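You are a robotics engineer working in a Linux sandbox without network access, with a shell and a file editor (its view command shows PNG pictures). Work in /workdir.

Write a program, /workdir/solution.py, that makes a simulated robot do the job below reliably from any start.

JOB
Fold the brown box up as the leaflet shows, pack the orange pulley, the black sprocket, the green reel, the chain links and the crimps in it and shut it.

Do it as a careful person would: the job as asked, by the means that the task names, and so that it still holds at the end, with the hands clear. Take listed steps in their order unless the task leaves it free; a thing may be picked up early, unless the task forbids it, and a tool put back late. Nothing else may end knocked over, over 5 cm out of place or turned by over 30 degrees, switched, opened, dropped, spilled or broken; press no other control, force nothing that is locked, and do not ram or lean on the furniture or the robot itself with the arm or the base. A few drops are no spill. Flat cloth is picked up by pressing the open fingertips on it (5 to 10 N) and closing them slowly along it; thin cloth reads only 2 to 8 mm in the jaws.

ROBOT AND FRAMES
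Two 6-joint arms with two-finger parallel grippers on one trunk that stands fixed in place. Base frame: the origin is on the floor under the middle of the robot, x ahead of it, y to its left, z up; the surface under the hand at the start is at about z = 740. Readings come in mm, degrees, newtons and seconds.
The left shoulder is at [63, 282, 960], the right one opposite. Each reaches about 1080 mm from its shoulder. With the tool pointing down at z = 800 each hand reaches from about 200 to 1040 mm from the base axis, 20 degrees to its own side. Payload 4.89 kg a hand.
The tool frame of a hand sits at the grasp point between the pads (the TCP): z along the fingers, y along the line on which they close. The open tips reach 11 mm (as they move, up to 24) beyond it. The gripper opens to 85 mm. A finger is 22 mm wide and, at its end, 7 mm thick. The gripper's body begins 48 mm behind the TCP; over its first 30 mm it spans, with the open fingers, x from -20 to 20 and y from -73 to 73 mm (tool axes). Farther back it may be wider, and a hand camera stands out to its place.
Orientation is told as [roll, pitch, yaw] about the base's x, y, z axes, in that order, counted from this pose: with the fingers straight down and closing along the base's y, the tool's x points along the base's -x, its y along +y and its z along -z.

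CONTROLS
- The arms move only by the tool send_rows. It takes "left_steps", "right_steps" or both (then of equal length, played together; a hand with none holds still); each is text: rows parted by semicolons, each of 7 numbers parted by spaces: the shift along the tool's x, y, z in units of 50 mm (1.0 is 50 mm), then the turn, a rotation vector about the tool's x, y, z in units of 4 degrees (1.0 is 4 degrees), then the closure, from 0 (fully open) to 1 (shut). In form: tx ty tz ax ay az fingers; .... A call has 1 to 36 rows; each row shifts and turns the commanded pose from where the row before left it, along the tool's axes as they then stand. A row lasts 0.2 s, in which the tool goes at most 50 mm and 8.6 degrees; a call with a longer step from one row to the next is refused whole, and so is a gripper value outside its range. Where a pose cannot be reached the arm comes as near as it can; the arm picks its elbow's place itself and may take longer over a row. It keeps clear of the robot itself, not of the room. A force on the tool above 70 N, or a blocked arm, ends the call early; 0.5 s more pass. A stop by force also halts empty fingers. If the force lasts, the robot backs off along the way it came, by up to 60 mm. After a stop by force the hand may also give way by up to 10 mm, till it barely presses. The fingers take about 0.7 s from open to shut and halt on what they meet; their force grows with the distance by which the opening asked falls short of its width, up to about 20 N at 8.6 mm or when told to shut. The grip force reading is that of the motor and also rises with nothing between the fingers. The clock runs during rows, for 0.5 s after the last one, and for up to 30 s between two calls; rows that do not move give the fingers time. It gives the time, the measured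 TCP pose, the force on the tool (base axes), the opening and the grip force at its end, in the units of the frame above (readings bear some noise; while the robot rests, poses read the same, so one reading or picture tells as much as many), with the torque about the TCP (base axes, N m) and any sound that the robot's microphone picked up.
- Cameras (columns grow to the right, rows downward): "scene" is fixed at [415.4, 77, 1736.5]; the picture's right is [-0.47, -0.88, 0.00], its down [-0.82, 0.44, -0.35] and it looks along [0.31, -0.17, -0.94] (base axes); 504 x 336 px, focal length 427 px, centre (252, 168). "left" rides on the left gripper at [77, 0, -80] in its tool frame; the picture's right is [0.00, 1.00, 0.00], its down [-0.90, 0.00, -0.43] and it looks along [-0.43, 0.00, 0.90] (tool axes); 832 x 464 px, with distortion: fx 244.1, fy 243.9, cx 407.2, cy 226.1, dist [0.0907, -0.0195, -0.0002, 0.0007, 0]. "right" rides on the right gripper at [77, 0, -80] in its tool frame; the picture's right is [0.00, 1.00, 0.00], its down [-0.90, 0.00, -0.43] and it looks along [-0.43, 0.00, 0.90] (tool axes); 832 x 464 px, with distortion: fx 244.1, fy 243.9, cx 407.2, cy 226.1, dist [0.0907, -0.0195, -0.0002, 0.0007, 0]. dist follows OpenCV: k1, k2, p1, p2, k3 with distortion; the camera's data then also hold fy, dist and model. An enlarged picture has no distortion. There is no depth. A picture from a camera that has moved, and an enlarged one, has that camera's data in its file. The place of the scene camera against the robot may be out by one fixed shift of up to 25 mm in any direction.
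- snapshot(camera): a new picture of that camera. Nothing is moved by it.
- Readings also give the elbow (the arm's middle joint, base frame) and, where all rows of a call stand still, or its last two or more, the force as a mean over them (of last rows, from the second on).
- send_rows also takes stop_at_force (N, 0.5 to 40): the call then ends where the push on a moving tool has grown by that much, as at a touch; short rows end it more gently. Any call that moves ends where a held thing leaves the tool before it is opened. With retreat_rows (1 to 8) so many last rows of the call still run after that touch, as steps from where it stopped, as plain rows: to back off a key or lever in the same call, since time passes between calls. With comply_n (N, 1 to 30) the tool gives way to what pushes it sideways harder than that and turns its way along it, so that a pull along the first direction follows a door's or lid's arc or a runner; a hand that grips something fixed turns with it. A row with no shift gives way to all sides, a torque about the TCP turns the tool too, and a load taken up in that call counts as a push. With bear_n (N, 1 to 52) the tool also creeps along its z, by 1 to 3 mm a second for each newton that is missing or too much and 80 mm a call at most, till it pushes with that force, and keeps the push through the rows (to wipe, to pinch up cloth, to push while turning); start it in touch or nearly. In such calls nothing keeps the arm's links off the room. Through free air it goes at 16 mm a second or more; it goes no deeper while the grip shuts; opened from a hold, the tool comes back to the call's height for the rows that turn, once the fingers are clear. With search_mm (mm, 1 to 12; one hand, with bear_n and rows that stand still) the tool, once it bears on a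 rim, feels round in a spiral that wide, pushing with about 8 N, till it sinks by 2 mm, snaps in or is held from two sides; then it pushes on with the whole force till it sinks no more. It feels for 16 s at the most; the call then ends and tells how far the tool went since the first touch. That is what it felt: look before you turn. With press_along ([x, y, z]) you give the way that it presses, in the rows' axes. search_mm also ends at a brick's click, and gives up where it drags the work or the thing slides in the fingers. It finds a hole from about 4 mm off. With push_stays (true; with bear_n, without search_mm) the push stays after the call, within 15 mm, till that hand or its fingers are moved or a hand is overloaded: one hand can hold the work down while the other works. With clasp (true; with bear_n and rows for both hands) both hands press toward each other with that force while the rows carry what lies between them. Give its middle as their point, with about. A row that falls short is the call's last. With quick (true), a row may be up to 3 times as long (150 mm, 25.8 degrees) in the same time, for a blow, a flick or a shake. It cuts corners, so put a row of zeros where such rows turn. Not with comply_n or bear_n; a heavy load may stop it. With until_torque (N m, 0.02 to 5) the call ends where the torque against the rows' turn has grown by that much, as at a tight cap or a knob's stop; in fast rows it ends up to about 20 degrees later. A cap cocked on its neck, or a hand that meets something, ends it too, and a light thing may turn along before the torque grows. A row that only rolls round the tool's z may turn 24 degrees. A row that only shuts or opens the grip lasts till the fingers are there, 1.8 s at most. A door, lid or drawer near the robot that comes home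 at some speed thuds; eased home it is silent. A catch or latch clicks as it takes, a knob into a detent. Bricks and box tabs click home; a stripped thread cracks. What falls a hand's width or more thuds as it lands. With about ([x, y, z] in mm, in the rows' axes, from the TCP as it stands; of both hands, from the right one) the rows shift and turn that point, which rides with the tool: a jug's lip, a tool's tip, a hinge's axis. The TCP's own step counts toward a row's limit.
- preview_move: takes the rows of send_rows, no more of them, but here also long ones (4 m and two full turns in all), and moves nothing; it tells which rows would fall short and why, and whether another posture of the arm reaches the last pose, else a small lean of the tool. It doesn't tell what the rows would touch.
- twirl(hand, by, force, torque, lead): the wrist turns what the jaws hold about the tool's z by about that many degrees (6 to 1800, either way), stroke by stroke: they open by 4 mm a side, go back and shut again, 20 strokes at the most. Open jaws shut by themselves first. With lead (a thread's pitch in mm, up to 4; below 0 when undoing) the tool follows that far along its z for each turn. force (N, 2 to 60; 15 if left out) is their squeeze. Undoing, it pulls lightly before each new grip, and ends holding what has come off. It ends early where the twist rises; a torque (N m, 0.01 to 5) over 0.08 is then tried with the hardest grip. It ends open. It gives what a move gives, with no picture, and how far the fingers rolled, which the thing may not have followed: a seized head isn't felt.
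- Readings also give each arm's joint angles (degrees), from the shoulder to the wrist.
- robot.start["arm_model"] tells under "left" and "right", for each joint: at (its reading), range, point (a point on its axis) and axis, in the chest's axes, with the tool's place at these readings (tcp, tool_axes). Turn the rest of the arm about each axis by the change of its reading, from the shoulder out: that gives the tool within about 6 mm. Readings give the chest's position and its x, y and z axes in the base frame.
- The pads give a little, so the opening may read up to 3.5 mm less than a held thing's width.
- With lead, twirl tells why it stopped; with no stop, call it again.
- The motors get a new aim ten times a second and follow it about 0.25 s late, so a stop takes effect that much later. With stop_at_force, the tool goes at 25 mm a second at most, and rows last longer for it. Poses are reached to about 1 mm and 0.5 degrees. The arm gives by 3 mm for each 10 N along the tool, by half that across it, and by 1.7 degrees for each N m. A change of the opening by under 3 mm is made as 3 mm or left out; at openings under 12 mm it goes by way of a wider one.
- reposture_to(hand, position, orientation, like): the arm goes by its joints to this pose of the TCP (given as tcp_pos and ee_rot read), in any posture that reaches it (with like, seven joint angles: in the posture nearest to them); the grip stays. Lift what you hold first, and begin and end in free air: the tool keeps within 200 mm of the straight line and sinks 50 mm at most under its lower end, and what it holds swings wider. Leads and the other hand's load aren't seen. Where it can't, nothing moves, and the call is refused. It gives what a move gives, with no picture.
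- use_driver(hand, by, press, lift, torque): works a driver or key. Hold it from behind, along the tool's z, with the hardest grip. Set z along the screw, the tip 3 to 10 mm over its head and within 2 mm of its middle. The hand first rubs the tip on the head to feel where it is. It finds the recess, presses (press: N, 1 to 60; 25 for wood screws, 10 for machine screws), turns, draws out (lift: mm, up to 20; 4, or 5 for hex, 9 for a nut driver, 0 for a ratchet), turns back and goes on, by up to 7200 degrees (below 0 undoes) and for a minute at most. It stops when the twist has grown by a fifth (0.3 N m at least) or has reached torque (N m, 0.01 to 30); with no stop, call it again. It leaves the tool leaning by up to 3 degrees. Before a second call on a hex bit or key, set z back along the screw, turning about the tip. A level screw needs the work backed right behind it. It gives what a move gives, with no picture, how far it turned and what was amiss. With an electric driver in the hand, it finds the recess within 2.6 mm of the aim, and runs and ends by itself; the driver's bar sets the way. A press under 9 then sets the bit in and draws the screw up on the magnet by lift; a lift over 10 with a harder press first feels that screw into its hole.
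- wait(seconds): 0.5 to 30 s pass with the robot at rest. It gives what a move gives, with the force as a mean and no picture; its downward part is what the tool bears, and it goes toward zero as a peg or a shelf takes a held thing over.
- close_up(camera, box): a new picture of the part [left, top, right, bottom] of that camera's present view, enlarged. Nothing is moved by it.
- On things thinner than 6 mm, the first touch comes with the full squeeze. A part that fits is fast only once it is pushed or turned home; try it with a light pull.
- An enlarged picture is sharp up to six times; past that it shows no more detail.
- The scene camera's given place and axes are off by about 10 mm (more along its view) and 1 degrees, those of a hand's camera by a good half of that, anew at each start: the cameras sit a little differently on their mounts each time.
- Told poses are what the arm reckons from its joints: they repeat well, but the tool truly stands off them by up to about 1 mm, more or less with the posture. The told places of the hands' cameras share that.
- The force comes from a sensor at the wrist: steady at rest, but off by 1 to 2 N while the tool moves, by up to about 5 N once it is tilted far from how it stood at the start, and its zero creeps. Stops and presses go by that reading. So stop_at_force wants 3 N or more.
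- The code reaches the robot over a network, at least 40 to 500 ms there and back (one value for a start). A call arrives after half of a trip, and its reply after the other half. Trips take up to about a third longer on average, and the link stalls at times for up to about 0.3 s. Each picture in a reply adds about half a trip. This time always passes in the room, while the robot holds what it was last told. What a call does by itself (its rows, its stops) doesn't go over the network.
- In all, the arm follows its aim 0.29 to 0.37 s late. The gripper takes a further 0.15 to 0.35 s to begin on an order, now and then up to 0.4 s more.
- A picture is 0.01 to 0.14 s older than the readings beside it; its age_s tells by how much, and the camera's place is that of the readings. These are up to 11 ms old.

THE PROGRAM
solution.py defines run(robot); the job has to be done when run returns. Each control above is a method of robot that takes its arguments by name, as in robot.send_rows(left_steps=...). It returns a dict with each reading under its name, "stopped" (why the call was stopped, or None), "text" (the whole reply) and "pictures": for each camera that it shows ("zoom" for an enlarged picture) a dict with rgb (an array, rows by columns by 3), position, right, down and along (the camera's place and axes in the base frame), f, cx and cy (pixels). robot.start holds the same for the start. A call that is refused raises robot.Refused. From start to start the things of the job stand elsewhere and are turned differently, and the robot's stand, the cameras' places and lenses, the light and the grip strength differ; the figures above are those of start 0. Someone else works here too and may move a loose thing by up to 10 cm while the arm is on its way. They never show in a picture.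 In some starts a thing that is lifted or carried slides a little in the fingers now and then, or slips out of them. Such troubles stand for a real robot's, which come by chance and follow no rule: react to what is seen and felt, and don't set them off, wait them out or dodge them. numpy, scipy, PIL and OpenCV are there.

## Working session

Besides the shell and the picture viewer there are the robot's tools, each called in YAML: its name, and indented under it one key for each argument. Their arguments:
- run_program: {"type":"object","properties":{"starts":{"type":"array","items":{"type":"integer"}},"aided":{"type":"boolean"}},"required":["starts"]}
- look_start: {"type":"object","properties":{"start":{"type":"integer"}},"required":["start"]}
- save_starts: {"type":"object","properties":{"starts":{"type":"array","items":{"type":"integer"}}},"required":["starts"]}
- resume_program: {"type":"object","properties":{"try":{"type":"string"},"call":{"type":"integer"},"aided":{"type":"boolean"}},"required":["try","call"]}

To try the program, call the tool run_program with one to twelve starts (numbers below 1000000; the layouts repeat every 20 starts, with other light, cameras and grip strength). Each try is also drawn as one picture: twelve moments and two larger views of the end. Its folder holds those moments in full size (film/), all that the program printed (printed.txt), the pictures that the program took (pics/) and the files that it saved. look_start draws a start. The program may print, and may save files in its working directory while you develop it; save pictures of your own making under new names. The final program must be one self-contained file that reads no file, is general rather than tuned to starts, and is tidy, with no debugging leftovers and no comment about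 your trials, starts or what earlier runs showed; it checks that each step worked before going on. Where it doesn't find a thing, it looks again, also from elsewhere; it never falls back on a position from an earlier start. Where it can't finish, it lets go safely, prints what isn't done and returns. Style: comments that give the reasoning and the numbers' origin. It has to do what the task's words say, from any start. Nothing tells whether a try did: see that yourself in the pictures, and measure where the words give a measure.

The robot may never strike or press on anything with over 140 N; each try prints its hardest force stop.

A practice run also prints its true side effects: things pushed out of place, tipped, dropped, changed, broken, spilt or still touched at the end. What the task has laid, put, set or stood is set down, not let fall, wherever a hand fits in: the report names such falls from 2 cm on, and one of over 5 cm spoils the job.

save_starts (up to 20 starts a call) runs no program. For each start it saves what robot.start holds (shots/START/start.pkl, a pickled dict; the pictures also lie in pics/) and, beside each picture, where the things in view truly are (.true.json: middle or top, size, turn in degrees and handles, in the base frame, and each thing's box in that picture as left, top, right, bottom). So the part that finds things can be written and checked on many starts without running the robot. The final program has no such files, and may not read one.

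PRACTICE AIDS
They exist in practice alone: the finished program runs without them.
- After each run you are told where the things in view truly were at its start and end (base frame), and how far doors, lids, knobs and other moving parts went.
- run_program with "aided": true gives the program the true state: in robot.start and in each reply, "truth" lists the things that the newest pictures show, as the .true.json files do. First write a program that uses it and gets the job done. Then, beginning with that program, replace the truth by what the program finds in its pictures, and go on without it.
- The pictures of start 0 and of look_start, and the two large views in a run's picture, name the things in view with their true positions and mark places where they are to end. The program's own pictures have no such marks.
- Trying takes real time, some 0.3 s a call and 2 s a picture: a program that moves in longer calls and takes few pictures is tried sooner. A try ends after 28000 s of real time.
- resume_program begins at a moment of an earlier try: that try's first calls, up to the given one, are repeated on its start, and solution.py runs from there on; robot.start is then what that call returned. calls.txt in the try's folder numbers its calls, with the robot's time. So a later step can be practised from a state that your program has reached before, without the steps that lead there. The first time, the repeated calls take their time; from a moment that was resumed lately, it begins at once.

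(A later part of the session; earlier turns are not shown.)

```bash
cd /workdir; wc -l src/*.py dev/*.py; cat src/e_job.py
```

```text
   83 src/a_geometry.py
   97 src/b_blank.py
  270 src/c_vision.py
  141 src/d_hands.py
  477 src/e_job.py
   13 src/g_run.py
   84 dev/base.py
   14 dev/build.py
   19 dev/chk.py
   93 dev/dbg.py
   48 dev/dry.py
   15 dev/exp.py
   43 dev/exp018.py
   56 dev/fake.py
   77 dev/kin.py
   26 dev/model.py
    8 dev/mont.py
  103 dev/prim.py
   22 dev/search.py
    9 dev/show.py
   10 dev/t1.py
   14 dev/t2.py
   14 dev/vis.py
   27 dev/vt.py
 1763 total


# ---------------------------------------------------------------- the job

class Edge:
    """A flap that lies flat, as the shut fingers meet it.

    The fingers close along the flap, so that the back of one finger faces its edge. A place is
    given by that finger's outer corner: how far out from the crease, and how high.
    """

    def __init__(self, crease, azimuth, length, spin):
        self.crease = np.array([*crease, 0.0])
        self.outward = heading(azimuth)
        self.length = length
        self.axes = tool(spin)

    def at(self, out, z):
        return Pose(self.crease + self.outward * (out + FINGER_THICKNESS) + UP * z, self.axes, 0)


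def straddle(inner, outer):
    """The pose that has the two finger tips at these places (v, z) over the box's middle line."""
    (v, z), (apart, lower) = np.add(inner, outer) / 2, np.subtract(outer, inner) * (1, -1)
    return Pose((0, v, z), tool(0, np.degrees(np.arctan2(lower, apart)), 90), np.hypot(apart, lower))


class Job:
    def __init__(self, robot):
        self.robot = robot
        self.hands = Hands(robot)
        self.mounts = {LEFT: np.zeros(6), RIGHT: np.zeros(6)}
        self.angles = {}            # creases as last seen or expected
        self.doubts = {}            # how far, in degrees, the loose ones may be off
        self.viewpoint = None
        self.table_edge = self.board = None

    # ------------------------------------------------------------ looking

    def view(self, hand):
        return View(hand, self.robot.snapshot(camera=hand)['pictures'][hand], self.mounts[hand])

    def expect(self, name, angle, doubt=None):
        self.angles[name] = angle
        self.doubts.pop(name, None)
        if doubt:
            self.doubts[name] = doubt

    def locate(self, hand, crease=None):
        """Finds the box in a new picture, near its last place or else farther off.

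        The crease that is named may stand at any angle.
        """
        view, frame, angles = self.view(hand), self.hands.frame, dict(self.angles)
        if crease:
            angles[crease] = search_crease(view, frame, angles, crease, self.board)
        fit = Fit([view], frame, angles, self.doubts)
        if not fit.sound():
            fit = Fit([view], search_box(view, frame, angles, 120, 40), angles, self.doubts)
        if fit.sound():
            self.hands.frame, self.angles = fit.frame, fit.angles
        return fit

    def look(self, hand, *path, crease=None):
        """Goes to the last of these poses and finds the box from there, or else from nearby."""
        self.hands.go(hand, *path)
        away = np.array([0, -40 if hand == RIGHT else 40, 0])
        for offset in (None, UP * 60, away - [50, 0, 0], [50, 0, 0] - away):
            if offset is not None:
                self.hands.shift(hand, offset)
            fit = self.locate(hand, crease)
            if fit.sound():
                return fit
        raise Stuck('the box cannot be made out')

    def gauge(self, name, expected, hand, *path):
        """Looks at what angle a crease has come to rest."""
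        self.expect(name, expected, 10)
        self.look(hand, *path, crease=name)
        return self.angles[name]

    def find_blank(self):
        """Looks over the table from high up till the flat blank shows."""
        hands = self.hands
        hands.frame = TABLE
        hands.go(LEFT, Pose((560, 260, 290), tool(), 85))
        for x, y in ((640, -230), (540, -230), (720, -330), (640, -80)):
            hands.go(RIGHT, Pose((x, y, 290), tool(), 85))
            view = self.view(RIGHT)
            fit = Fit([view], search_box(view, Frame(x + 60, y + 60, 0), {}, 220, 45), {}, {})
            if fit.sound():
                hands.frame = fit.frame
                return view
        raise Stuck('the flat box cannot be found')

    def survey(self):
        """Finds the blank, the table's edge and the board, and measures how the cameras are mounted.

        The blank serves as the target: only the true mounts make its outline agree between
        views with the hand spun and leant in different ways.
        """
        hands = self.hands
        stations = {
            RIGHT: [Pose((-10, -68, 210), tool()), Pose((0, -140, 190), tool(80)),
                    Pose((-30, -100, 120), tool(0, 25, 180)), Pose((0, -40, 190), tool(-80))],
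            LEFT: [Pose((-70, 90, 210), tool(0, 15, 135)), Pose((-50, 90, 190), tool(-70, 15, 135)),
                   Pose((-50, 110, 120), tool(0, 25, 170)), Pose((-50, 60, 190), tool(60, 30, 100))]}
        for _ in range(3):
            views = [self.find_blank()]
            for hand, poses in stations.items():
                for pose in poses:
                    hands.go(hand, pose)
                    views.append(self.view(hand))
                self.park(hand)
            fit = Fit(views, hands.frame, {}, {}, self.mounts)
            if fit.sound():         # it is not if the blank was moved meanwhile
                self.mounts, hands.frame = fit.mounts, fit.frame
                self.table_edge, self.board = map_table(views, fit.frame)
                if self.board:
                    return
        raise Stuck('the views of the table do not agree')

    def park(self, hand):
        side = 1 if hand == LEFT else -1
        self.hands.go(hand, Pose((-120, 260 * side, 220), tool()))

    # ------------------------------------------------------------ holding and shifting the box

    def drag(self, offset, grip_v):
        """Shifts the box over the table under the right hand's open finger tips."""
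        hands = self.hands
        way = np.append(offset, 0) @ hands.frame.axes
        hands.go(RIGHT, Pose((0, grip_v, 70), tool(), 85))
        if not hands.move(RIGHT, Pose((0, grip_v, 6)), step=10, stop_at_force=6):
            # 10 N is enough for the tips to hold the card; it builds up in ten rows that stand still.
            # The card trails the tips by about 3 mm.
            hands.move(RIGHT, *[Pose()] * 10, Pose(way * (1 + 3 / np.linalg.norm(way)) + (0, grip_v, 6)),
                       step=10, bear_n=10)
            hands.frame = Frame(*hands.frame.pose + (*offset, 0))
        hands.let_up(RIGHT, 40)

    def swing(self, angle):
        """Turns the box by a push on the edge of a wing; card pressed from above would not turn.

        Pushed there, the blank turns about its centre of percussion, near the front crease.
        """
        hands, s = self.hands, -np.sign(angle)
        edge = Edge((s * WING_U, -220), 90 - 90 * s, WING_HEIGHT, 90)
        hands.go(RIGHT, edge.at(edge.length + 12, 60))
        ground = max(0.0, self.feel_table(RIGHT, edge)) + 0.5
        pivot, touch = np.array([0, 80, 0]), edge.at(edge.length, ground)
        turns = [turn(UP, a) for a in np.linspace(0, angle, 6)]
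        hands.move(RIGHT, *[Pose(pivot + rotation @ (touch.tip - pivot), rotation @ touch.axes) for rotation in turns],
                   step=5)
        hands.frame = Frame(*hands.frame.to_base(pivot - turns[-1] @ pivot)[:2], hands.frame.pose[2] + angle)
        hands.go(RIGHT, edge.at(edge.length + 12, ground + 2), edge.at(edge.length + 12, 70), step=15)

    def slide_to(self, x, y, grip_v):
        """Brings the middle of the base to (x, y), with the box square to the table's edge."""
        for _ in range(10):
            self.look(RIGHT, Pose((-10, grip_v, 200), tool(), 85))
            offset, yaw = (x, y) - self.hands.frame.pose[:2], self.hands.frame.pose[2]
            if np.linalg.norm(offset) > (7 if abs(yaw) < 2.5 else 35):
                self.drag(offset, grip_v)
            elif abs(yaw) >= 2.5:
                self.swing(-np.clip(yaw, -25, 25))
            else:
                return
        raise Stuck('the box does not slide to the working place')

    def hold_down(self, hand, v, axes, viewpoint):
        """Pins the box to the table with one hand's shut fingers; the other hand then finds it anew.

        Lifting a flap by its edge pushes the box along with up to 20 N, so this takes 48 N.
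        """
        hands, other = self.hands, RIGHT if hand == LEFT else LEFT
        z = CARD + corner_drop(axes)
        for _ in range(3):
            hands.go(hand, Pose((0, v, z + 70), axes, 0))
            self.look(other, viewpoint)
            hands.go(hand, Pose((0, v, z + 70), axes))
            if not hands.move(hand, Pose((0, v, z + 2)), step=10, stop_at_force=6):
                hands.bear(hand, 48)
                self.look(other, viewpoint)
                if np.hypot(*(hands.pose(hand).tip[:2] - (0, v))) < 10:
                    return
            hands.let_up(hand, 50)
        raise Stuck('the box cannot be held down')

    # ------------------------------------------------------------ folding a flap that lies flat

    def feel_table(self, hand, edge):
        """Sets the finger down outside the edge; gives the height at which it stands.

        Beyond the table's edge it meets nothing and ends a little under the card, which suits.
        """
        out = edge.length + 9
        self.hands.go(hand, edge.at(out, 25), edge.at(out, 6), step=25)
        self.hands.move(hand, edge.at(out, -3), step=2, stop_at_force=4)
        return self.hands.pose(hand).tip[2]

    def lift_edge(self, hand, edge, overlap):
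        """Presses the finger against the edge and takes it up by friction, through 48 degrees.

        The edge then stays some 10 mm up, where the finger gets a safe hold of it.
        `overlap` is how far the finger is sent into the edge; the arm gives by 1 mm for each
        2 N. If the edge slips off, it has mostly risen a little and is easier to catch.
        """
        hands, length = self.hands, edge.length
        ground = self.feel_table(hand, edge)
        for _ in range(4):
            hands.move(hand, edge.at(length + 9, ground), edge.at(length - overlap, ground), step=3)
            hands.move(hand, *[edge.at(length * cosd(a) - overlap * min(1, 1.5 - a / 60),
                                       ground + length * sind(a) * (1 - 0.15 * (a / 48) ** 3))
                               for a in np.arange(2.4, 48.1, 2.4)], step=5)
            lifted = hands.force(hand) @ edge.outward > 2.5
            hands.go(hand, edge.at(length + 9, hands.aimed(hand).tip[2]), edge.at(length + 9, ground + 1), step=10)
            if lifted:
                return ground + 1
            overlap += 1.5
        raise Stuck('a flap cannot be lifted off the table')

    def crease(self, edge, angle):
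        """Folds a flap well past upright with the right hand: card springs back by two fifths."""
        hands, length = self.hands, edge.length
        radius = length - 10
        ground = self.lift_edge(RIGHT, edge, 9 if edge.outward[0] < -0.5 else 10)
        # The tip keeps 10 mm under the edge, which rides on the finger's knuckle till the flap is steep.
        path = [edge.at(length * cosd(a) + np.interp(a, (45, 75), (-6, CARD / 2)),
                        np.clip(length * sind(a) - 10, ground, radius)) for a in range(15, 81, 5)]
        path += [edge.at(radius * cosd(a) + CARD / 2 * sind(a), radius * sind(a) + CARD / 2 * (1 - cosd(a)))
                 for a in [*range(90, angle - 4, 10), angle]]
        hands.move(RIGHT, *path, step=7)
        hands.wait(8)               # the longer it is held, the less it springs back
        hands.go(RIGHT, edge.at(-12, radius), edge.at(-4, length + 12), edge.at(0, length + 40), step=10)

    def fold_up(self, name, edge, angle, viewpoint):
        for _ in range(3):
            self.hands.go(RIGHT, edge.at(edge.length + 9, 90))
            self.crease(edge, angle)
            expected = 0.62 * angle - 10
            if self.gauge(name, expected, RIGHT, viewpoint) > expected - 20:
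                return
        raise Stuck('the %s does not fold' % name)

    # ------------------------------------------------------------ the leaflet's steps

    def place_blank(self):
        """Squares the blank up where both hands reach all round it.

        The near flaps then overhang the table by 25 to 37 mm, so a finger gets under their edges,
        and there are 35 mm for a finger between the blank and the board.
        """
        self.slide_to(self.table_edge + 95, self.board.near_y - 220, -35)

    def fold_sides(self):
        """Leaflet 2: the left hand holds the base, the right one folds the sides up."""
        self.hands.go(RIGHT, BACK_VIEW)
        self.hands.go(LEFT, Pose((0, 80, 120), tool(0, 37, 90), 0))
        self.hold_down(LEFT, 22, tool(0, 37, 90), BACK_VIEW)
        for name, s in SIDES.items():
            self.fold_up(name + ' side', Edge((s * SIDE_U, -20), 90 - 90 * s, SIDE_HEIGHT, 90), 150, BACK_VIEW)

    def fold_ear(self, hand, s, end, axes, squeeze):
        """Folds an ear of the side at sign s; `end` is +1 for the front and -1 for the back.

        The shut fingers sweep it in by 75 degrees, 30 mm from its crease. One finger then carries
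        on while the other goes round outside the side, and ear and side are pinched together to
        an opening of `squeeze`: a push alone would only fold the side open again.
        """
        hands, radius = self.hands, 30

        def at(u, v, width=0, z=18):
            """u: the inner finger's pad; v: the fingers' edge toward the box's middle."""
            return Pose((s * (u + width / 2), end * (v + FINGER_WIDTH / 2), z), axes, width)

        hands.go(hand, at(132, EAR_V + radius, z=85), at(132, EAR_V + radius), step=25)
        hands.move(hand, *[at(SIDE_U + 9 - radius * sind(a), EAR_V + radius * cosd(a) + CARD / 2 * sind(a))
                           for a in range(-15, 76, 15)], step=7)
        u, v = SIDE_U - radius, EAR_V + CARD / 2 + radius * cosd(75)
        path = [at(u, v, 8), at(u, v, 116 - u)]
        for a in range(90, 151, 15):
            u = SIDE_U - radius * sind(a) + CARD / 2 * cosd(a)
            path.append(at(u, EAR_V + radius * cosd(a) + CARD / 2 * sind(a), 116 - u - max(0, a - 105) / 3))
        hands.move(hand, *path, step=7)
        v = EAR_V - radius - 8
        hands.move(hand, *[at(SIDE_U - 1 - squeeze / 2, v, squeeze)] * 4, step=4)
        hands.go(hand, at(70, v, 42), at(70, v, 42, z=85), step=12)

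    def fold_ears(self, hand, end, axes, squeeze, viewpoint):
        for name, s in reversed(SIDES.items()):
            ear = name + (' front ear' if end > 0 else ' back ear')
            for _ in range(2):
                self.fold_ear(hand, s, end, axes, squeeze)
                if self.gauge(ear, 92, hand, viewpoint) > 60:
                    break
            else:
                raise Stuck('the %s does not fold' % ear)

    def fold_back_ears(self):
        """Leaflet 3. These are pinched tight, so that they stay in and the back wall can stand."""
        self.fold_ears(RIGHT, -1, tool(90), 7, BACK_VIEW)

    def fold_front_ears(self):
        """Leaflet 3, with the hands' parts swapped. These must stay square to end up in the roll."""
        hands = self.hands
        hands.let_up(LEFT, 12)
        hands.go(LEFT, Pose((0, 90, 100)), Pose((0, 170, 130), tool(0, 20, 90)), FRONT_VIEW)
        hands.go(RIGHT, Pose((0, -130, 150), tool()), Pose((0, -90, 120), tool(0, 37, 270), 0))
        self.hold_down(RIGHT, -30, tool(0, 37, 270), FRONT_VIEW)
        self.fold_ears(LEFT, 1, tool(-90, 20, 90), 16, FRONT_VIEW)

    def raise_front_wall(self):
        """Leaflet 4: brings the front wall upright, with the inner wall level over the ears."""
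        hands = self.hands
        hands.go(LEFT, Pose((0, 200, 100), tool(), 0))
        inner = Edge((0, RIDGE_V + 3), 90, INNER_END - RIDGE_V - 3, 0)
        both = Edge((0, WALL_V), 90, INNER_END - WALL_V, 0)
        # A push on the edge bends the outermost crease first. That leaves the edge 14 mm up.
        ground = self.lift_edge(LEFT, inner, 9)
        length = both.length - 7
        hands.move(LEFT, both.at(length, ground), step=3)
        hands.move(LEFT, *[both.at((length - a / 12) * cosd(a + 5), ground + (length - a / 5) * sind(a))
                           for a in np.arange(1.5, 60.1, 1.5)], step=5)
        hands.move(LEFT, both.at(15, 70), both.at(0, 67), step=6)
        if hands.force(LEFT) @ (0, 0.6, 0.8) < 2:
            raise Stuck('the front wall does not rise')
        # One finger keeps the inner wall sloping, clear of the ears, which it would drag along.
        # The other opens past the front wall, dips and pushes that upright.
        v = hands.pose(LEFT).tip[1]
        hands.move(LEFT, *[straddle((v, 67), (v + width, 67)) for width in range(8, 57, 8)], step=6)
        hands.move(LEFT, straddle((87, 64), (131, 30)), step=5, swing=4)
        hands.move(LEFT, straddle((80, 66), (108, 35)), straddle((68, 70), (95, 40)), straddle((55, 70), (83, 42)),
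                   step=4, swing=4)

    def roll_front_wall(self):
        """Leaflet 5: rolls the inner wall down over the ears till its two tabs click into the base."""
        hands = self.hands
        clicks = hands.clicks
        # Sinking and shutting folds the one wall against the other.
        for inner, outer in (((53, 55), (83.5, 41)), ((54, 40), (84, 36)), ((54, 28), (85, 28)), ((55, 18), (85, 18)),
                             ((57, 9), (85, 9)), ((64, 9), (84, 9)), ((68, 9), (83.5, 9)), ((74, 9), (83, 9))):
            hands.move(LEFT, straddle(inner, outer), step=4, swing=4)
            if hands.force(LEFT)[2] > 30:
                raise Stuck('the inner wall does not roll down')
        hands.move(LEFT, *[Pose(width=0)] * 5)
        # The left hand leans aside and keeps its hold, and the right one comes to press on the ridge.
        v = WALL_V - 3.2
        hands.move(LEFT, Pose((0, v, 12), width=17), Pose((-30, v, 14), tool(0, 25, 180)), Pose((-30, v, 13), width=12),
                   step=5, swing=3)
        hands.let_up(RIGHT, 12)
        hands.go(RIGHT, Pose((10, -60, 90)), Pose((90, -40, 110), tool(90, 10, 0)), Pose((55, v - 1, 90)),
                 Pose((55, v - 1, 64)))
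        hands.move(RIGHT, Pose((55, v - 1, 45)), step=2, stop_at_force=4)
        # The tabs bear on the base and drop in as the pinch sweeps them over their slots.
        for force in (20, 30, 40, 48):
            if hands.clicks < clicks + 2:
                hands.bear(RIGHT, force)
            for width in (0, 14):
                if hands.clicks < clicks + 2:
                    hands.move(LEFT, *[Pose(width=width)] * 5)
        if hands.clicks < clicks + 2:
            raise Stuck('the tabs of the front wall do not click home')
        hands.move(LEFT, *[Pose(width=30)] * 3)
        hands.let_up(RIGHT, 40)
        for name, angle in (('front wall', 89.5), ('ridge', 82), ('inner wall', 97)):
            self.expect(name, angle)
        for name in SIDES:
            self.expect(name + ' side', 89)
            self.expect(name + ' front ear', 90)
        hands.go(RIGHT, Pose((55, -60, 140)), Pose((-10, -200, 200), tool()))
        hands.go(LEFT, Pose((-30, v, 110)), step=15)
        self.park(LEFT)

    def fold_lid_flaps(self):
        """Leaflet 6. The box first slides toward the board, so that the left hand reaches the lid."""
        hands = self.hands
        self.slide_to(self.table_edge + 100, self.board.near_y - 150, -205)
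        hands.go(RIGHT, LID_VIEW)
        hands.go(LEFT, Pose((0, -60, 130), tool(0, 42, 90), 0))
        self.hold_down(LEFT, -200, tool(0, 42, 90), LID_VIEW)
        # Only friction keeps the lid shut. The near wing is folded less, to press on its side;
        # the far one has to stay upright, to pass inside its side by itself.
        for (name, s), angle in zip(SIDES.items(), (120, 157)):
            self.fold_up(name + ' wing', Edge((s * WING_U, -235), 90 - 90 * s, WING_HEIGHT, 90), angle, LID_VIEW)
        self.fold_up('flap', Edge((0, FLAP_V), 270, FLAP_HEIGHT, 0), 150, LID_VIEW)

    @staticmethod
    def behind_lid(wall, lid, gap=0.0, width=0.0, dip=0.0):
        """The right hand with a finger on the lid's outside, with the creases at these angles.

        It touches 32 mm from the lid's end; until the lid is as steep as the fingers, the end
        rides on their side instead. The second finger is `dip` mm lower, beside the near wing.
        """
        def direction(angle):
            return np.array([0, -cosd(angle), sind(angle)])

        axes = tool(90, 30, 270)
        end = (np.array([-31, -WALL_V, CARD / 2]) + (-LID_V - WALL_V) * direction(wall)
               + (LID_V - FLAP_V) * direction(wall + lid))
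        slope = max(60, wall + lid)
        out = direction(slope - 90)
        finger = end - 32 * direction(slope) + out * (CARD / 2 + gap + FINGER_WIDTH / 2 * abs(axes[:, 0] @ out))
        if dip:
            axes = axes @ turn([1, 0, 0], np.degrees(np.arcsin(dip / width)))
        return Pose(finger + axes[:, 1] * width / 2, axes, width)

    def raise_back_wall(self):
        """Leaflet 7: the left hand holds the base, the right one stands the back wall and lid up."""
        hands = self.hands
        hands.let_up(LEFT, 30)
        hands.go(LEFT, Pose((0, -150, 130)), Pose((0, 30, 130), tool(-90, 30, 90)))
        self.hold_down(LEFT, 5, tool(-90, 30, 90), LID_VIEW)
        hinge = np.array([0, -WALL_V, CARD / 2])

        def on_wing(angle, width, back=0.0):
            swung = turn([-1, 0, 0], angle)
            axes = swung @ tool(90, 30, 270)
            return Pose(hinge + swung @ ([WING_U, -215, 15] - hinge) - axes[:, 2] * back, axes, width)

        # No finger gets under the lid as it lies. Swung up to 60 degrees by a wing, it stays at 23.
        hands.go(RIGHT, on_wing(0, 30, 80), on_wing(0, 30), step=20)
        hands.move(RIGHT, *[on_wing(0, 0)] * 3)
        hands.move(RIGHT, *[on_wing(a, 0) for a in range(3, 61, 3)], step=10)
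        hands.wait(3)
        hands.move(RIGHT, *[on_wing(a, 0) for a in range(57, 26, -3)], step=20)
        hands.go(RIGHT, *[on_wing(27, 30)] * 2, on_wing(27, 30, 70), step=20)
        self.expect('back wall', 23, 10)
        self.look(RIGHT, Pose((0, -300, 230), tool(90), 0))
        start = self.behind_lid(self.angles['back wall'], 0, 20)
        hands.go(RIGHT, Pose(start.tip + [0, -25, 100], start.axes), Pose(start.tip + [0, -15, 0]), start, step=25)
        hands.move(RIGHT, *[self.behind_lid(*a) for a in ((25, 0), (35, 5), (50, 10), (65, 15), (75, 20), (85, 24))],
                   step=8)
        hands.wait(4)
        hands.go(RIGHT, *[self.behind_lid(*a) for a in ((65, 15), (50, 5), (35, 0))], self.behind_lid(35, 0, 25), step=15)
        self.expect('back wall', 43, 10)
        self.expect('lid', 4, 6)
        hands.let_up(LEFT, 70)
        self.look(LEFT, FRONT_VIEW)

    def shut_lid(self):
        """Leaflet 8."""
        hands = self.hands
        self.look(LEFT, FRONT_VIEW)
        start = self.behind_lid(self.angles['back wall'], self.angles['lid'], 25)
        hands.go(RIGHT, Pose(start.tip + [0, -25, 100], start.axes, 0), start, step=25)
        hands.go(LEFT, Pose((10, 83.5, RIDGE_Z + 40), tool(-90, 15, 90), 0), Pose((10, 83.5, RIDGE_Z + 6)))
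        hands.move(LEFT, Pose((10, 83.5, RIDGE_Z - 4)), step=2, stop_at_force=4)
        hands.bear(LEFT, 20)
        hands.move(RIGHT, *[self.behind_lid(*a) for a in ((40, 0), (50, 5), (65, 10), (80, 15), (88, 26))], step=8)
        hands.move(RIGHT, *[self.behind_lid(88, 26, 0, *fingers) for fingers in ((85, 0), (85, 25), (60, 25))], step=5, swing=4)
        for lid in (36, 44, 52, 60):
            hands.move(RIGHT, self.behind_lid(90, lid, 0, 60, 25), step=4, stop_at_force=12)
        hands.move(RIGHT, *[self.behind_lid(90, 60, 0, *fingers) for fingers in ((75, 25), (75, 0), (0, 0))], step=5, swing=4)
        for lid in (68, 72, 76, 82):
            hands.move(RIGHT, self.behind_lid(90, lid), step=4, stop_at_force=12)
        hands.let_up(LEFT, 0)
        hands.go(LEFT, Pose((10, 150, 100)))
        for lid in (86, 90, 92, 94, 96):
            hands.move(RIGHT, self.behind_lid(90, lid), step=4, stop_at_force=12)
        hands.wait(2)
        hands.shift(RIGHT, UP * 100, step=15)
        hands.wait(30)
        hands.wait(30)
        self.expect('back wall', 90, 5)
        self.expect('lid', 90, 10)
        self.park(RIGHT)
        self.look(LEFT, FRONT_VIEW)

    def steps(self):
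        return [self.survey, self.place_blank, self.fold_sides, self.fold_back_ears, self.fold_front_ears,
                self.raise_front_wall, self.roll_front_wall, self.fold_lid_flaps, self.raise_back_wall, self.shut_lid]


BACK_VIEW = Pose((0, -120, 160), tool(90), 0)
LID_VIEW = Pose((0, -290, 150), tool(90), 0)
FRONT_VIEW = Pose((0, 130, 150), tool(-90, 15, 90), 0)
```

resume_program:
  try: "040_start2"
  call: 137
  aided: true

```text
start 2: the program ran to its end; ended at 760 s after 123 calls; force stops 0; side effects: none; picture: runs/049_start2/film.png
truly, at the start (base frame, mm): brown box middle [828.0, -193.0, 741.0], turned -176.0 degrees; orange pulley middle [765.0, 170.0, 758.0], turned -90.0 degrees; brown box inside top [828.0, -194.0, 743.0], turned -176.0 degrees; black sprocket middle [805.0, 90.0, 758.0], turned -90.0 degrees; green reel middle [850.0, 170.0, 759.0], turned -90.0 degrees; chain links middle [895.0, 90.0, 759.0], turned -90.0 degrees; crimps middle [940.0, 170.0, 759.0], turned -90.0 degrees; brown box right back ear middle [723.0, -306.0, 741.0], turned to 0.0 degrees (shut 90.0, open 0.0); brown box right side middle [715.0, -201.0, 741.0], turned to 0.0 degrees (shut 90.0, open 0.0); brown box right lid wing middle [742.0, -409.0, 741.0], turned to 0.0 degrees (shut 90.0, open 0.0); brown box right front ear middle [707.0, -94.0, 741.0], turned to -0.0 degrees (shut 90.0, open 0.0); brown box back wall middle [836.0, -298.0, 741.0], turned to -0.0 degrees (shut 90.0, open 0.0); brown box lid middle [844.0, -398.0, 741.0], turned to 0.0 degrees (shut 90.0, open 0.0); brown box front wall middle [820.0, -87.0, 741.0], turned to -0.0 degrees (shut 90.0, open 0.0); brown box wall top middle [817.0, -60.0,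 741.0], turned to -0.0 degrees (shut 90.0, open 0.0); brown box inner wall middle [815.0, -33.0, 741.0], turned to 0.0 degrees (shut 90.0, open 0.0)
truly, at the end (base frame, mm): orange pulley middle [765.0, 170.0, 758.0], turned -90.0 degrees; black sprocket middle [805.0, 90.0, 758.0], turned -90.0 degrees; green reel middle [850.0, 170.0, 759.0], turned -90.0 degrees; chain links middle [895.0, 90.0, 759.0], turned -90.0 degrees; crimps middle [940.0, 170.0, 759.0], turned -90.0 degrees; brown box wall top middle [735.0, -28.0, 790.0], turned to 85.4 degrees (shut 90.0, open 0.0); brown box front wall middle [735.0, -25.0, 766.0], turned to 89.4 degrees (shut 90.0, open 0.0); brown box inner wall middle [736.0, -32.0, 766.0], turned to 93.7 degrees (shut 90.0, open 0.0); brown box lid middle [746.0, -110.0, 786.0], turned to 91.9 degrees (shut 90.0, open 0.0); brown box left lid wing middle [830.0, -97.0, 768.0], turned to 87.8 degrees (shut 90.0, open 0.0); brown box left side middle [834.0, -94.0, 766.0], turned to 89.6 degrees (shut 90.0, open 0.0); brown box right lid wing middle [662.0, -119.0, 768.0], turned to 87.8 degrees (shut 90.0, open 0.0); brown box right side middle [657.0, -117.0, 766.0], turned to 89.6 degrees (shut 90.0, open 0.0); goods board middle [850.0, 130.0, 745.0], turned -90.0 degrees; brown box back wall middle [756.0, -186.0, 766.0], turned to 90.5 degrees (shut 90.0, open 0.0); box leaflet middle [1075.0, -184.0, 885.0], turned -89.0 degrees
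truly, parts that move: brown box right back ear turns from 90 (shut) to 0 (open) degrees: 0 at the start, 0 to 93.3 on the way, 93.1 at the end; brown box right side turns from 90 (shut) to 0 (open) degrees: 0 at the start, 0 to 89.6 on the way, 89.6 at the end; brown box right lid wing turns from 90 (shut) to 0 (open) degrees: 0 at the start, 0 to 111.4 on the way, 87.8 at the end; brown box right front ear turns from 90 (shut) to 0 (open) degrees: -0 at the start, -0 to 89.6 on the way, 89.6 at the end; brown box back wall turns from 90 (shut) to 0 (open) degrees: -0 at the start, -0.2 to 90.6 on the way, 90.5 at the end; brown box lid turns from 90 (shut) to 0 (open) degrees: 0 at the start, -4.3 to 91.9 on the way, 91.9 at the end; brown box front wall turns from 90 (shut) to 0 (open) degrees: -0 at the start, -0 to 90.5 on the way, 89.4 at the end; brown box wall top turns from 90 (shut) to 0 (open) degrees: -0 at the start, -0 to 85.6 on the way, 85.4 at the end
87/93 fs 89/89
  169 r (109, 0) [ 732.5 -101.6    1.1] err [-0.3 -1.1  0.1] nbe 87/93
  180 r (106, 0) [ 734.9 -102.1    1.4] err [-0.1 -1.   0. ] nw 66/65 nbe 87/93
  191 r (105, 0) [ 734.3 -102.2    1.4] err [-0.7 -1.1  0.1] fw 87/87 nbe 87/93
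  202 r (128, 0) [ 734.6 -101.1    1.2] err [-0.4 -0.  -0.1] flap 86/85 nbe 87/93
== raise_back_wall call 202 t 552
  207 r (133, 0) [ 732.6 -101.1    1.2] err [-0.3 -0.3 -0.1] iw 97/94 fw 90/89 nbe 87/93
  212 r (128, 0) [ 732.7 -101.1    1.3] err [-0.3  0.1 -0.1] nbe 87/93
  220 r (172, 0) [ 734.3 -100.6    1.2] err [ 0.3  1.2 -0.1] nbe 87/93 bw 22/25
  228 l (171, 0) [ 733.8 -100.1    1.4] err [-0.2  1.2  0. ] lid 4/5 bw 43/43 nbe 86/93
== shut_lid call 228 t 628
  230 l (162, 0) [733.9 -99.6   1.3] err [-0.1  1.7 -0.1] nbe 86/93
  259 l (230, 0) [ 745.2 -104.3    7. ] err [-0.4  1.4 -0.4] flap 89/88 lid 86/92 nw 67/88
The box is folded, packed and shut.
  260 end [ 745.2 -104.3    7. ] err [-0.4  1.4 -0.4] nw 67/88
calls 260 t 758.6 cpu 2
```

View /workdir/runs/049_start2/film.png

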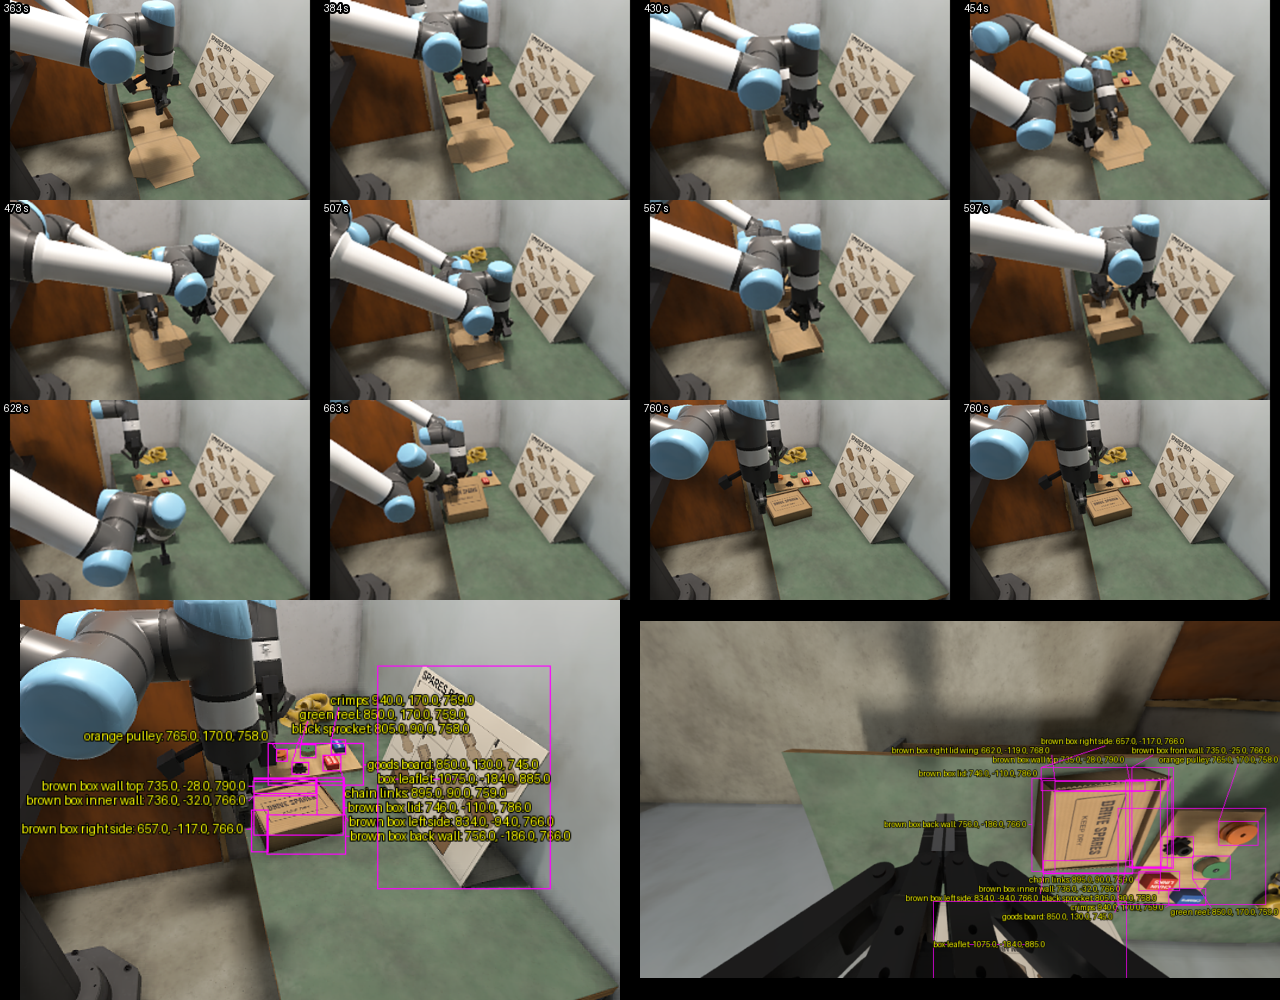

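```bash
cd /workdir; cat runs/049_start2/printed.txt | cut -c1-200; sed -n '/^ *22[89]/,$p' runs/049_start2/trace.txt | cut -c1-220
```

```text
== fold_lid_flaps call 137 t 0
  139 r (319, 0) [ 730.8 -171.2    3.8] err [-0.4 -0.6  0.1] nbe 91/93 fbe 93/94 ns 89/89 nfe 90/90
   > 143 ['drag:731', 'let_up:590'] stopped in row 3 (right hand): the held thing left the tool; the commanded pose is now the
  146 r (301, 0) [ 733.8 -112.5    3.6] err [-0.3 -1.   0.2] ridge 82/86
  153 r (340, 0) [ 729.7 -113.     1.3] err [-0.5 -0.6  0.1] 
  159 r (321, 0) [ 732.2 -101.1    1.2] err [-0.5 -0.7  0.2] nbe 87/93
  164 r (112, 0) [ 732.4 -101.7    1.1] err [-0.5 -1.3  0.1] nbe 87/93 fs 89/89
  169 r (109, 0) [ 732.5 -101.6    1.1] err [-0.3 -1.1  0.1] nbe 87/93
  180 r (106, 0) [ 734.9 -102.1    1.4] err [-0.1 -1.   0. ] nw 66/65 nbe 87/93
  191 r (105, 0) [ 734.3 -102.2    1.4] err [-0.7 -1.1  0.1] fw 87/87 nbe 87/93
  202 r (128, 0) [ 734.6 -101.1    1.2] err [-0.4 -0.  -0.1] flap 86/85 nbe 87/93
== raise_back_wall call 202 t 552
  207 r (133, 0) [ 732.6 -101.1    1.2] err [-0.3 -0.3 -0.1] iw 97/94 fw 90/89 nbe 87/93
  212 r (128, 0) [ 732.7 -101.1    1.3] err [-0.3  0.1 -0.1] nbe 87/93
  220 r (172, 0) [ 734.3 -100.6    1.2] err [ 0.3  1.2 -0.1] nbe 87/93 bw 22/25
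  228 l (171, 0) [ 733.8 -100.1    1.4] err [-0.2  1.2  0. ] lid 4/5 bw 43/43 nbe 86/93
== shut_lid call 228 t 628
  230 l (162, 0) [733.9 -99.6   1.3] err [-0.1  1.7 -0.1] nbe 86/93
  259 l (230, 0) [ 745.2 -104.3    7. ] err [-0.4  1.4 -0.4] flap 89/88 lid 86/92 nw 67/88
The box is folded, packed and shut.
  260 end [ 745.2 -104.3    7. ] err [-0.4  1.4 -0.4] nw 67/88
calls 260 t 758.6 cpu 2
                                                                                                                                                                                                        
229 t630 shut_lid:1035 look:657 | l tip [  0.4 130.1 149.6] aim [  0. 130. 150.] F [ 0.5  0.1 -0.2] w 0.0 g 31  
231 t636 shut_lid:1037 | r tip [ -31.2 -234.9  102.8] aim [ -31.  -235.3  102.4] F [-0.1 -0.9 -0.7] w 0.0 g 28  
232 t638 shut_lid:1038 | l tip [ 9.1 82.9 58.2] aim [10.  83.5 58. ] F [ 0.1  0.7 -0.4] w 0.0 g 30  
233 t640 shut_lid:1039 | l tip [10.3 83.2 49.3] aim [10.  83.5 48. ] F [-0.3 -0.6  1.2] w 0.0 g 29  ['stopped in row 6 (left hand): the force on the tool changed ']
234 t644 shut_lid:1040 bear:581 | l tip [10.7 82.2 48.8] aim [10.3 83.2 49.3] F [-5.3  1.7 17.9] w 0.0 g 28  
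235 t652 shut_lid:1041 | r tip [-31.5 -41.3 163.8] aim [-31.  -41.4 163.8] F [-0.2 -1.1  0.5] w 0.0 g 28 lid=22 
236 t656 shut_lid:1042 | r tip [-59.6 -35.  153.2] aim [-58.3 -35.1 152.9] F [-3.8 -1.2  0.1] w 60.9 g 1 nw=80 
237 t659 shut_lid:1044 | r tip [-58.9  -9.2 140.6] aim [-58.3  -9.1 140.6] F [-2.9 -2.2  0.8] w 60.9 g 1 nw=84 lid=34 
238 t661 shut_lid:1044 | r tip [-58.7   5.5 129.3] aim [-58.3   5.3 129.4] F [-2.8 -2.6  0.8] w 60.9 g 1 lid=42 
239 t663 shut_lid:1044 | r tip [-58.2  17.9 116.5] aim [-58.3  18.  116.2] F [-0.7 -2.   0.8] w 60.5 g 1 nw=86 lid=50 
240 t665 shut_lid:1044 | r tip [-58.   28.1 101.1] aim [-58.3  28.5 101.1] F [-0.7 -1.6  1.7] w 60.5 g 1 lid=59 
241 t669 shut_lid:1045 | r tip [-31.   22.7 111.6] aim [-31.   22.3 111.9] F [-2.2 -0.4  2.4] w 0.0 g 31 lid=63 
242 t671 shut_lid:1047 | r tip [-30.9  28.9  98.7] aim [-31.   29.3  98.3] F [-0.5 -1.6  3.2] w 0.0 g 28 flap=94 lid=70 
243 t672 shut_lid:1047 | r tip [-30.7  31.9  91.5] aim [-31.   32.1  91.2] F [-0.3 -1.   2.4] w 0.0 g 28 flap=96 lid=74 
244 t673 shut_lid:1047 | r tip [-30.3  34.2  84.6] aim [-31.   34.5  83.9] F [-0.8 -0.5  2.3] w 0.0 g 28 lid=78 
245 t675 shut_lid:1047 | r tip [-30.8  37.1  72.2] aim [-31.   37.2  72.7] F [-0.5  0.1  2.6] w 0.0 g 28 flap=95 lid=84 
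246 t677 shut_lid:1048 let_up:590 | l tip [10.3 82.8 62.6] aim [13.  83.  73.1] F [-0.1 -0.3 -0.5] w 0.0 g 30  
247 t679 shut_lid:1049 | l tip [ 10.7 150.3 100. ] aim [ 10. 150. 100.] F [ 0.6 -0.3  0.2] w 0.0 g 30  
248 t680 shut_lid:1051 | r tip [-30.2  38.5  65.5] aim [-31.   38.5  65. ] F [-1.8 -0.7  2.3] w 0.0 g 28  
249 t682 shut_lid:1051 | r tip [-30.4  38.8  57. ] aim [-31.   39.2  57.3] F [-0.8  1.4  3. ] w 0.0 g 28 lid=89 flap=91 bw=90 
250 t683 shut_lid:1051 | r tip [-30.2  39.3  53.8] aim [-31.   39.4  53.4] F [-1.6 -0.6  4.1] w 0.0 g 28  
251 t684 shut_lid:1051 | r tip [-30.   39.2  50.5] aim [-31.   39.4  49.5] F [-1.7  0.4  5.2] w 0.0 g 28 lid=92 flap=88 nw=88 
252 t685 shut_lid:1051 | r tip [-30.   39.1  50.3] aim [-31.   39.4  45.6] F [-3.6  0.4 12.2] w 0.0 g 28  
253 t688 shut_lid:1052 | l tip [ 10.2 150.1 100.4] aim [ 10.7 150.3 100. ] F [ 0.1 -0.2 -0.1] w 0.0 g 31 r tip [-29.9  39.1  50.3] aim [-31.   39.4  45.6] F [-3.3  0.1 12.4] w 0.0 g 28  
254 t692 shut_lid:1053 | r tip [-30.6  39.2 145.4] aim [-31.   39.4 145.6] F [-0.4  0.7  0.1] w 0.0 g 30  
255 t722 shut_lid:1054 | l tip [ 10.5 150.1 100.1] aim [ 10.7 150.3 100. ] F [-0.  -0.2  0.2] w 0.0 g 31 r tip [-30.6  39.2 145.4] aim [-30.6  39.2 145.4] F [-0.  -0.1 -0.1] w 0.0 g 30  
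256 t753 shut_lid:1055 | l tip [ 10.5 150.1 100.1] aim [ 10.7 150.3 100. ] F [-0.  -0.3  0.2] w 0.0 g 31 r tip [-30.6  39.2 145.4] aim [-30.6  39.2 145.4] F [-0.2 -0.1  0.1] w 0.0 g 31  
257 t757 shut_lid:1058 park:716 | r tip [-121.3 -260.   219.3] aim [-120. -260.  220.] F [-2.1  1.   0.8] w 0.0 g 31  
258 t759 shut_lid:1059 look:657 | l tip [ -0.3 130.  150.3] aim [ -0. 130. 150.] F [-0.2  1.1 -0.2] w 0.0 g 31  
```

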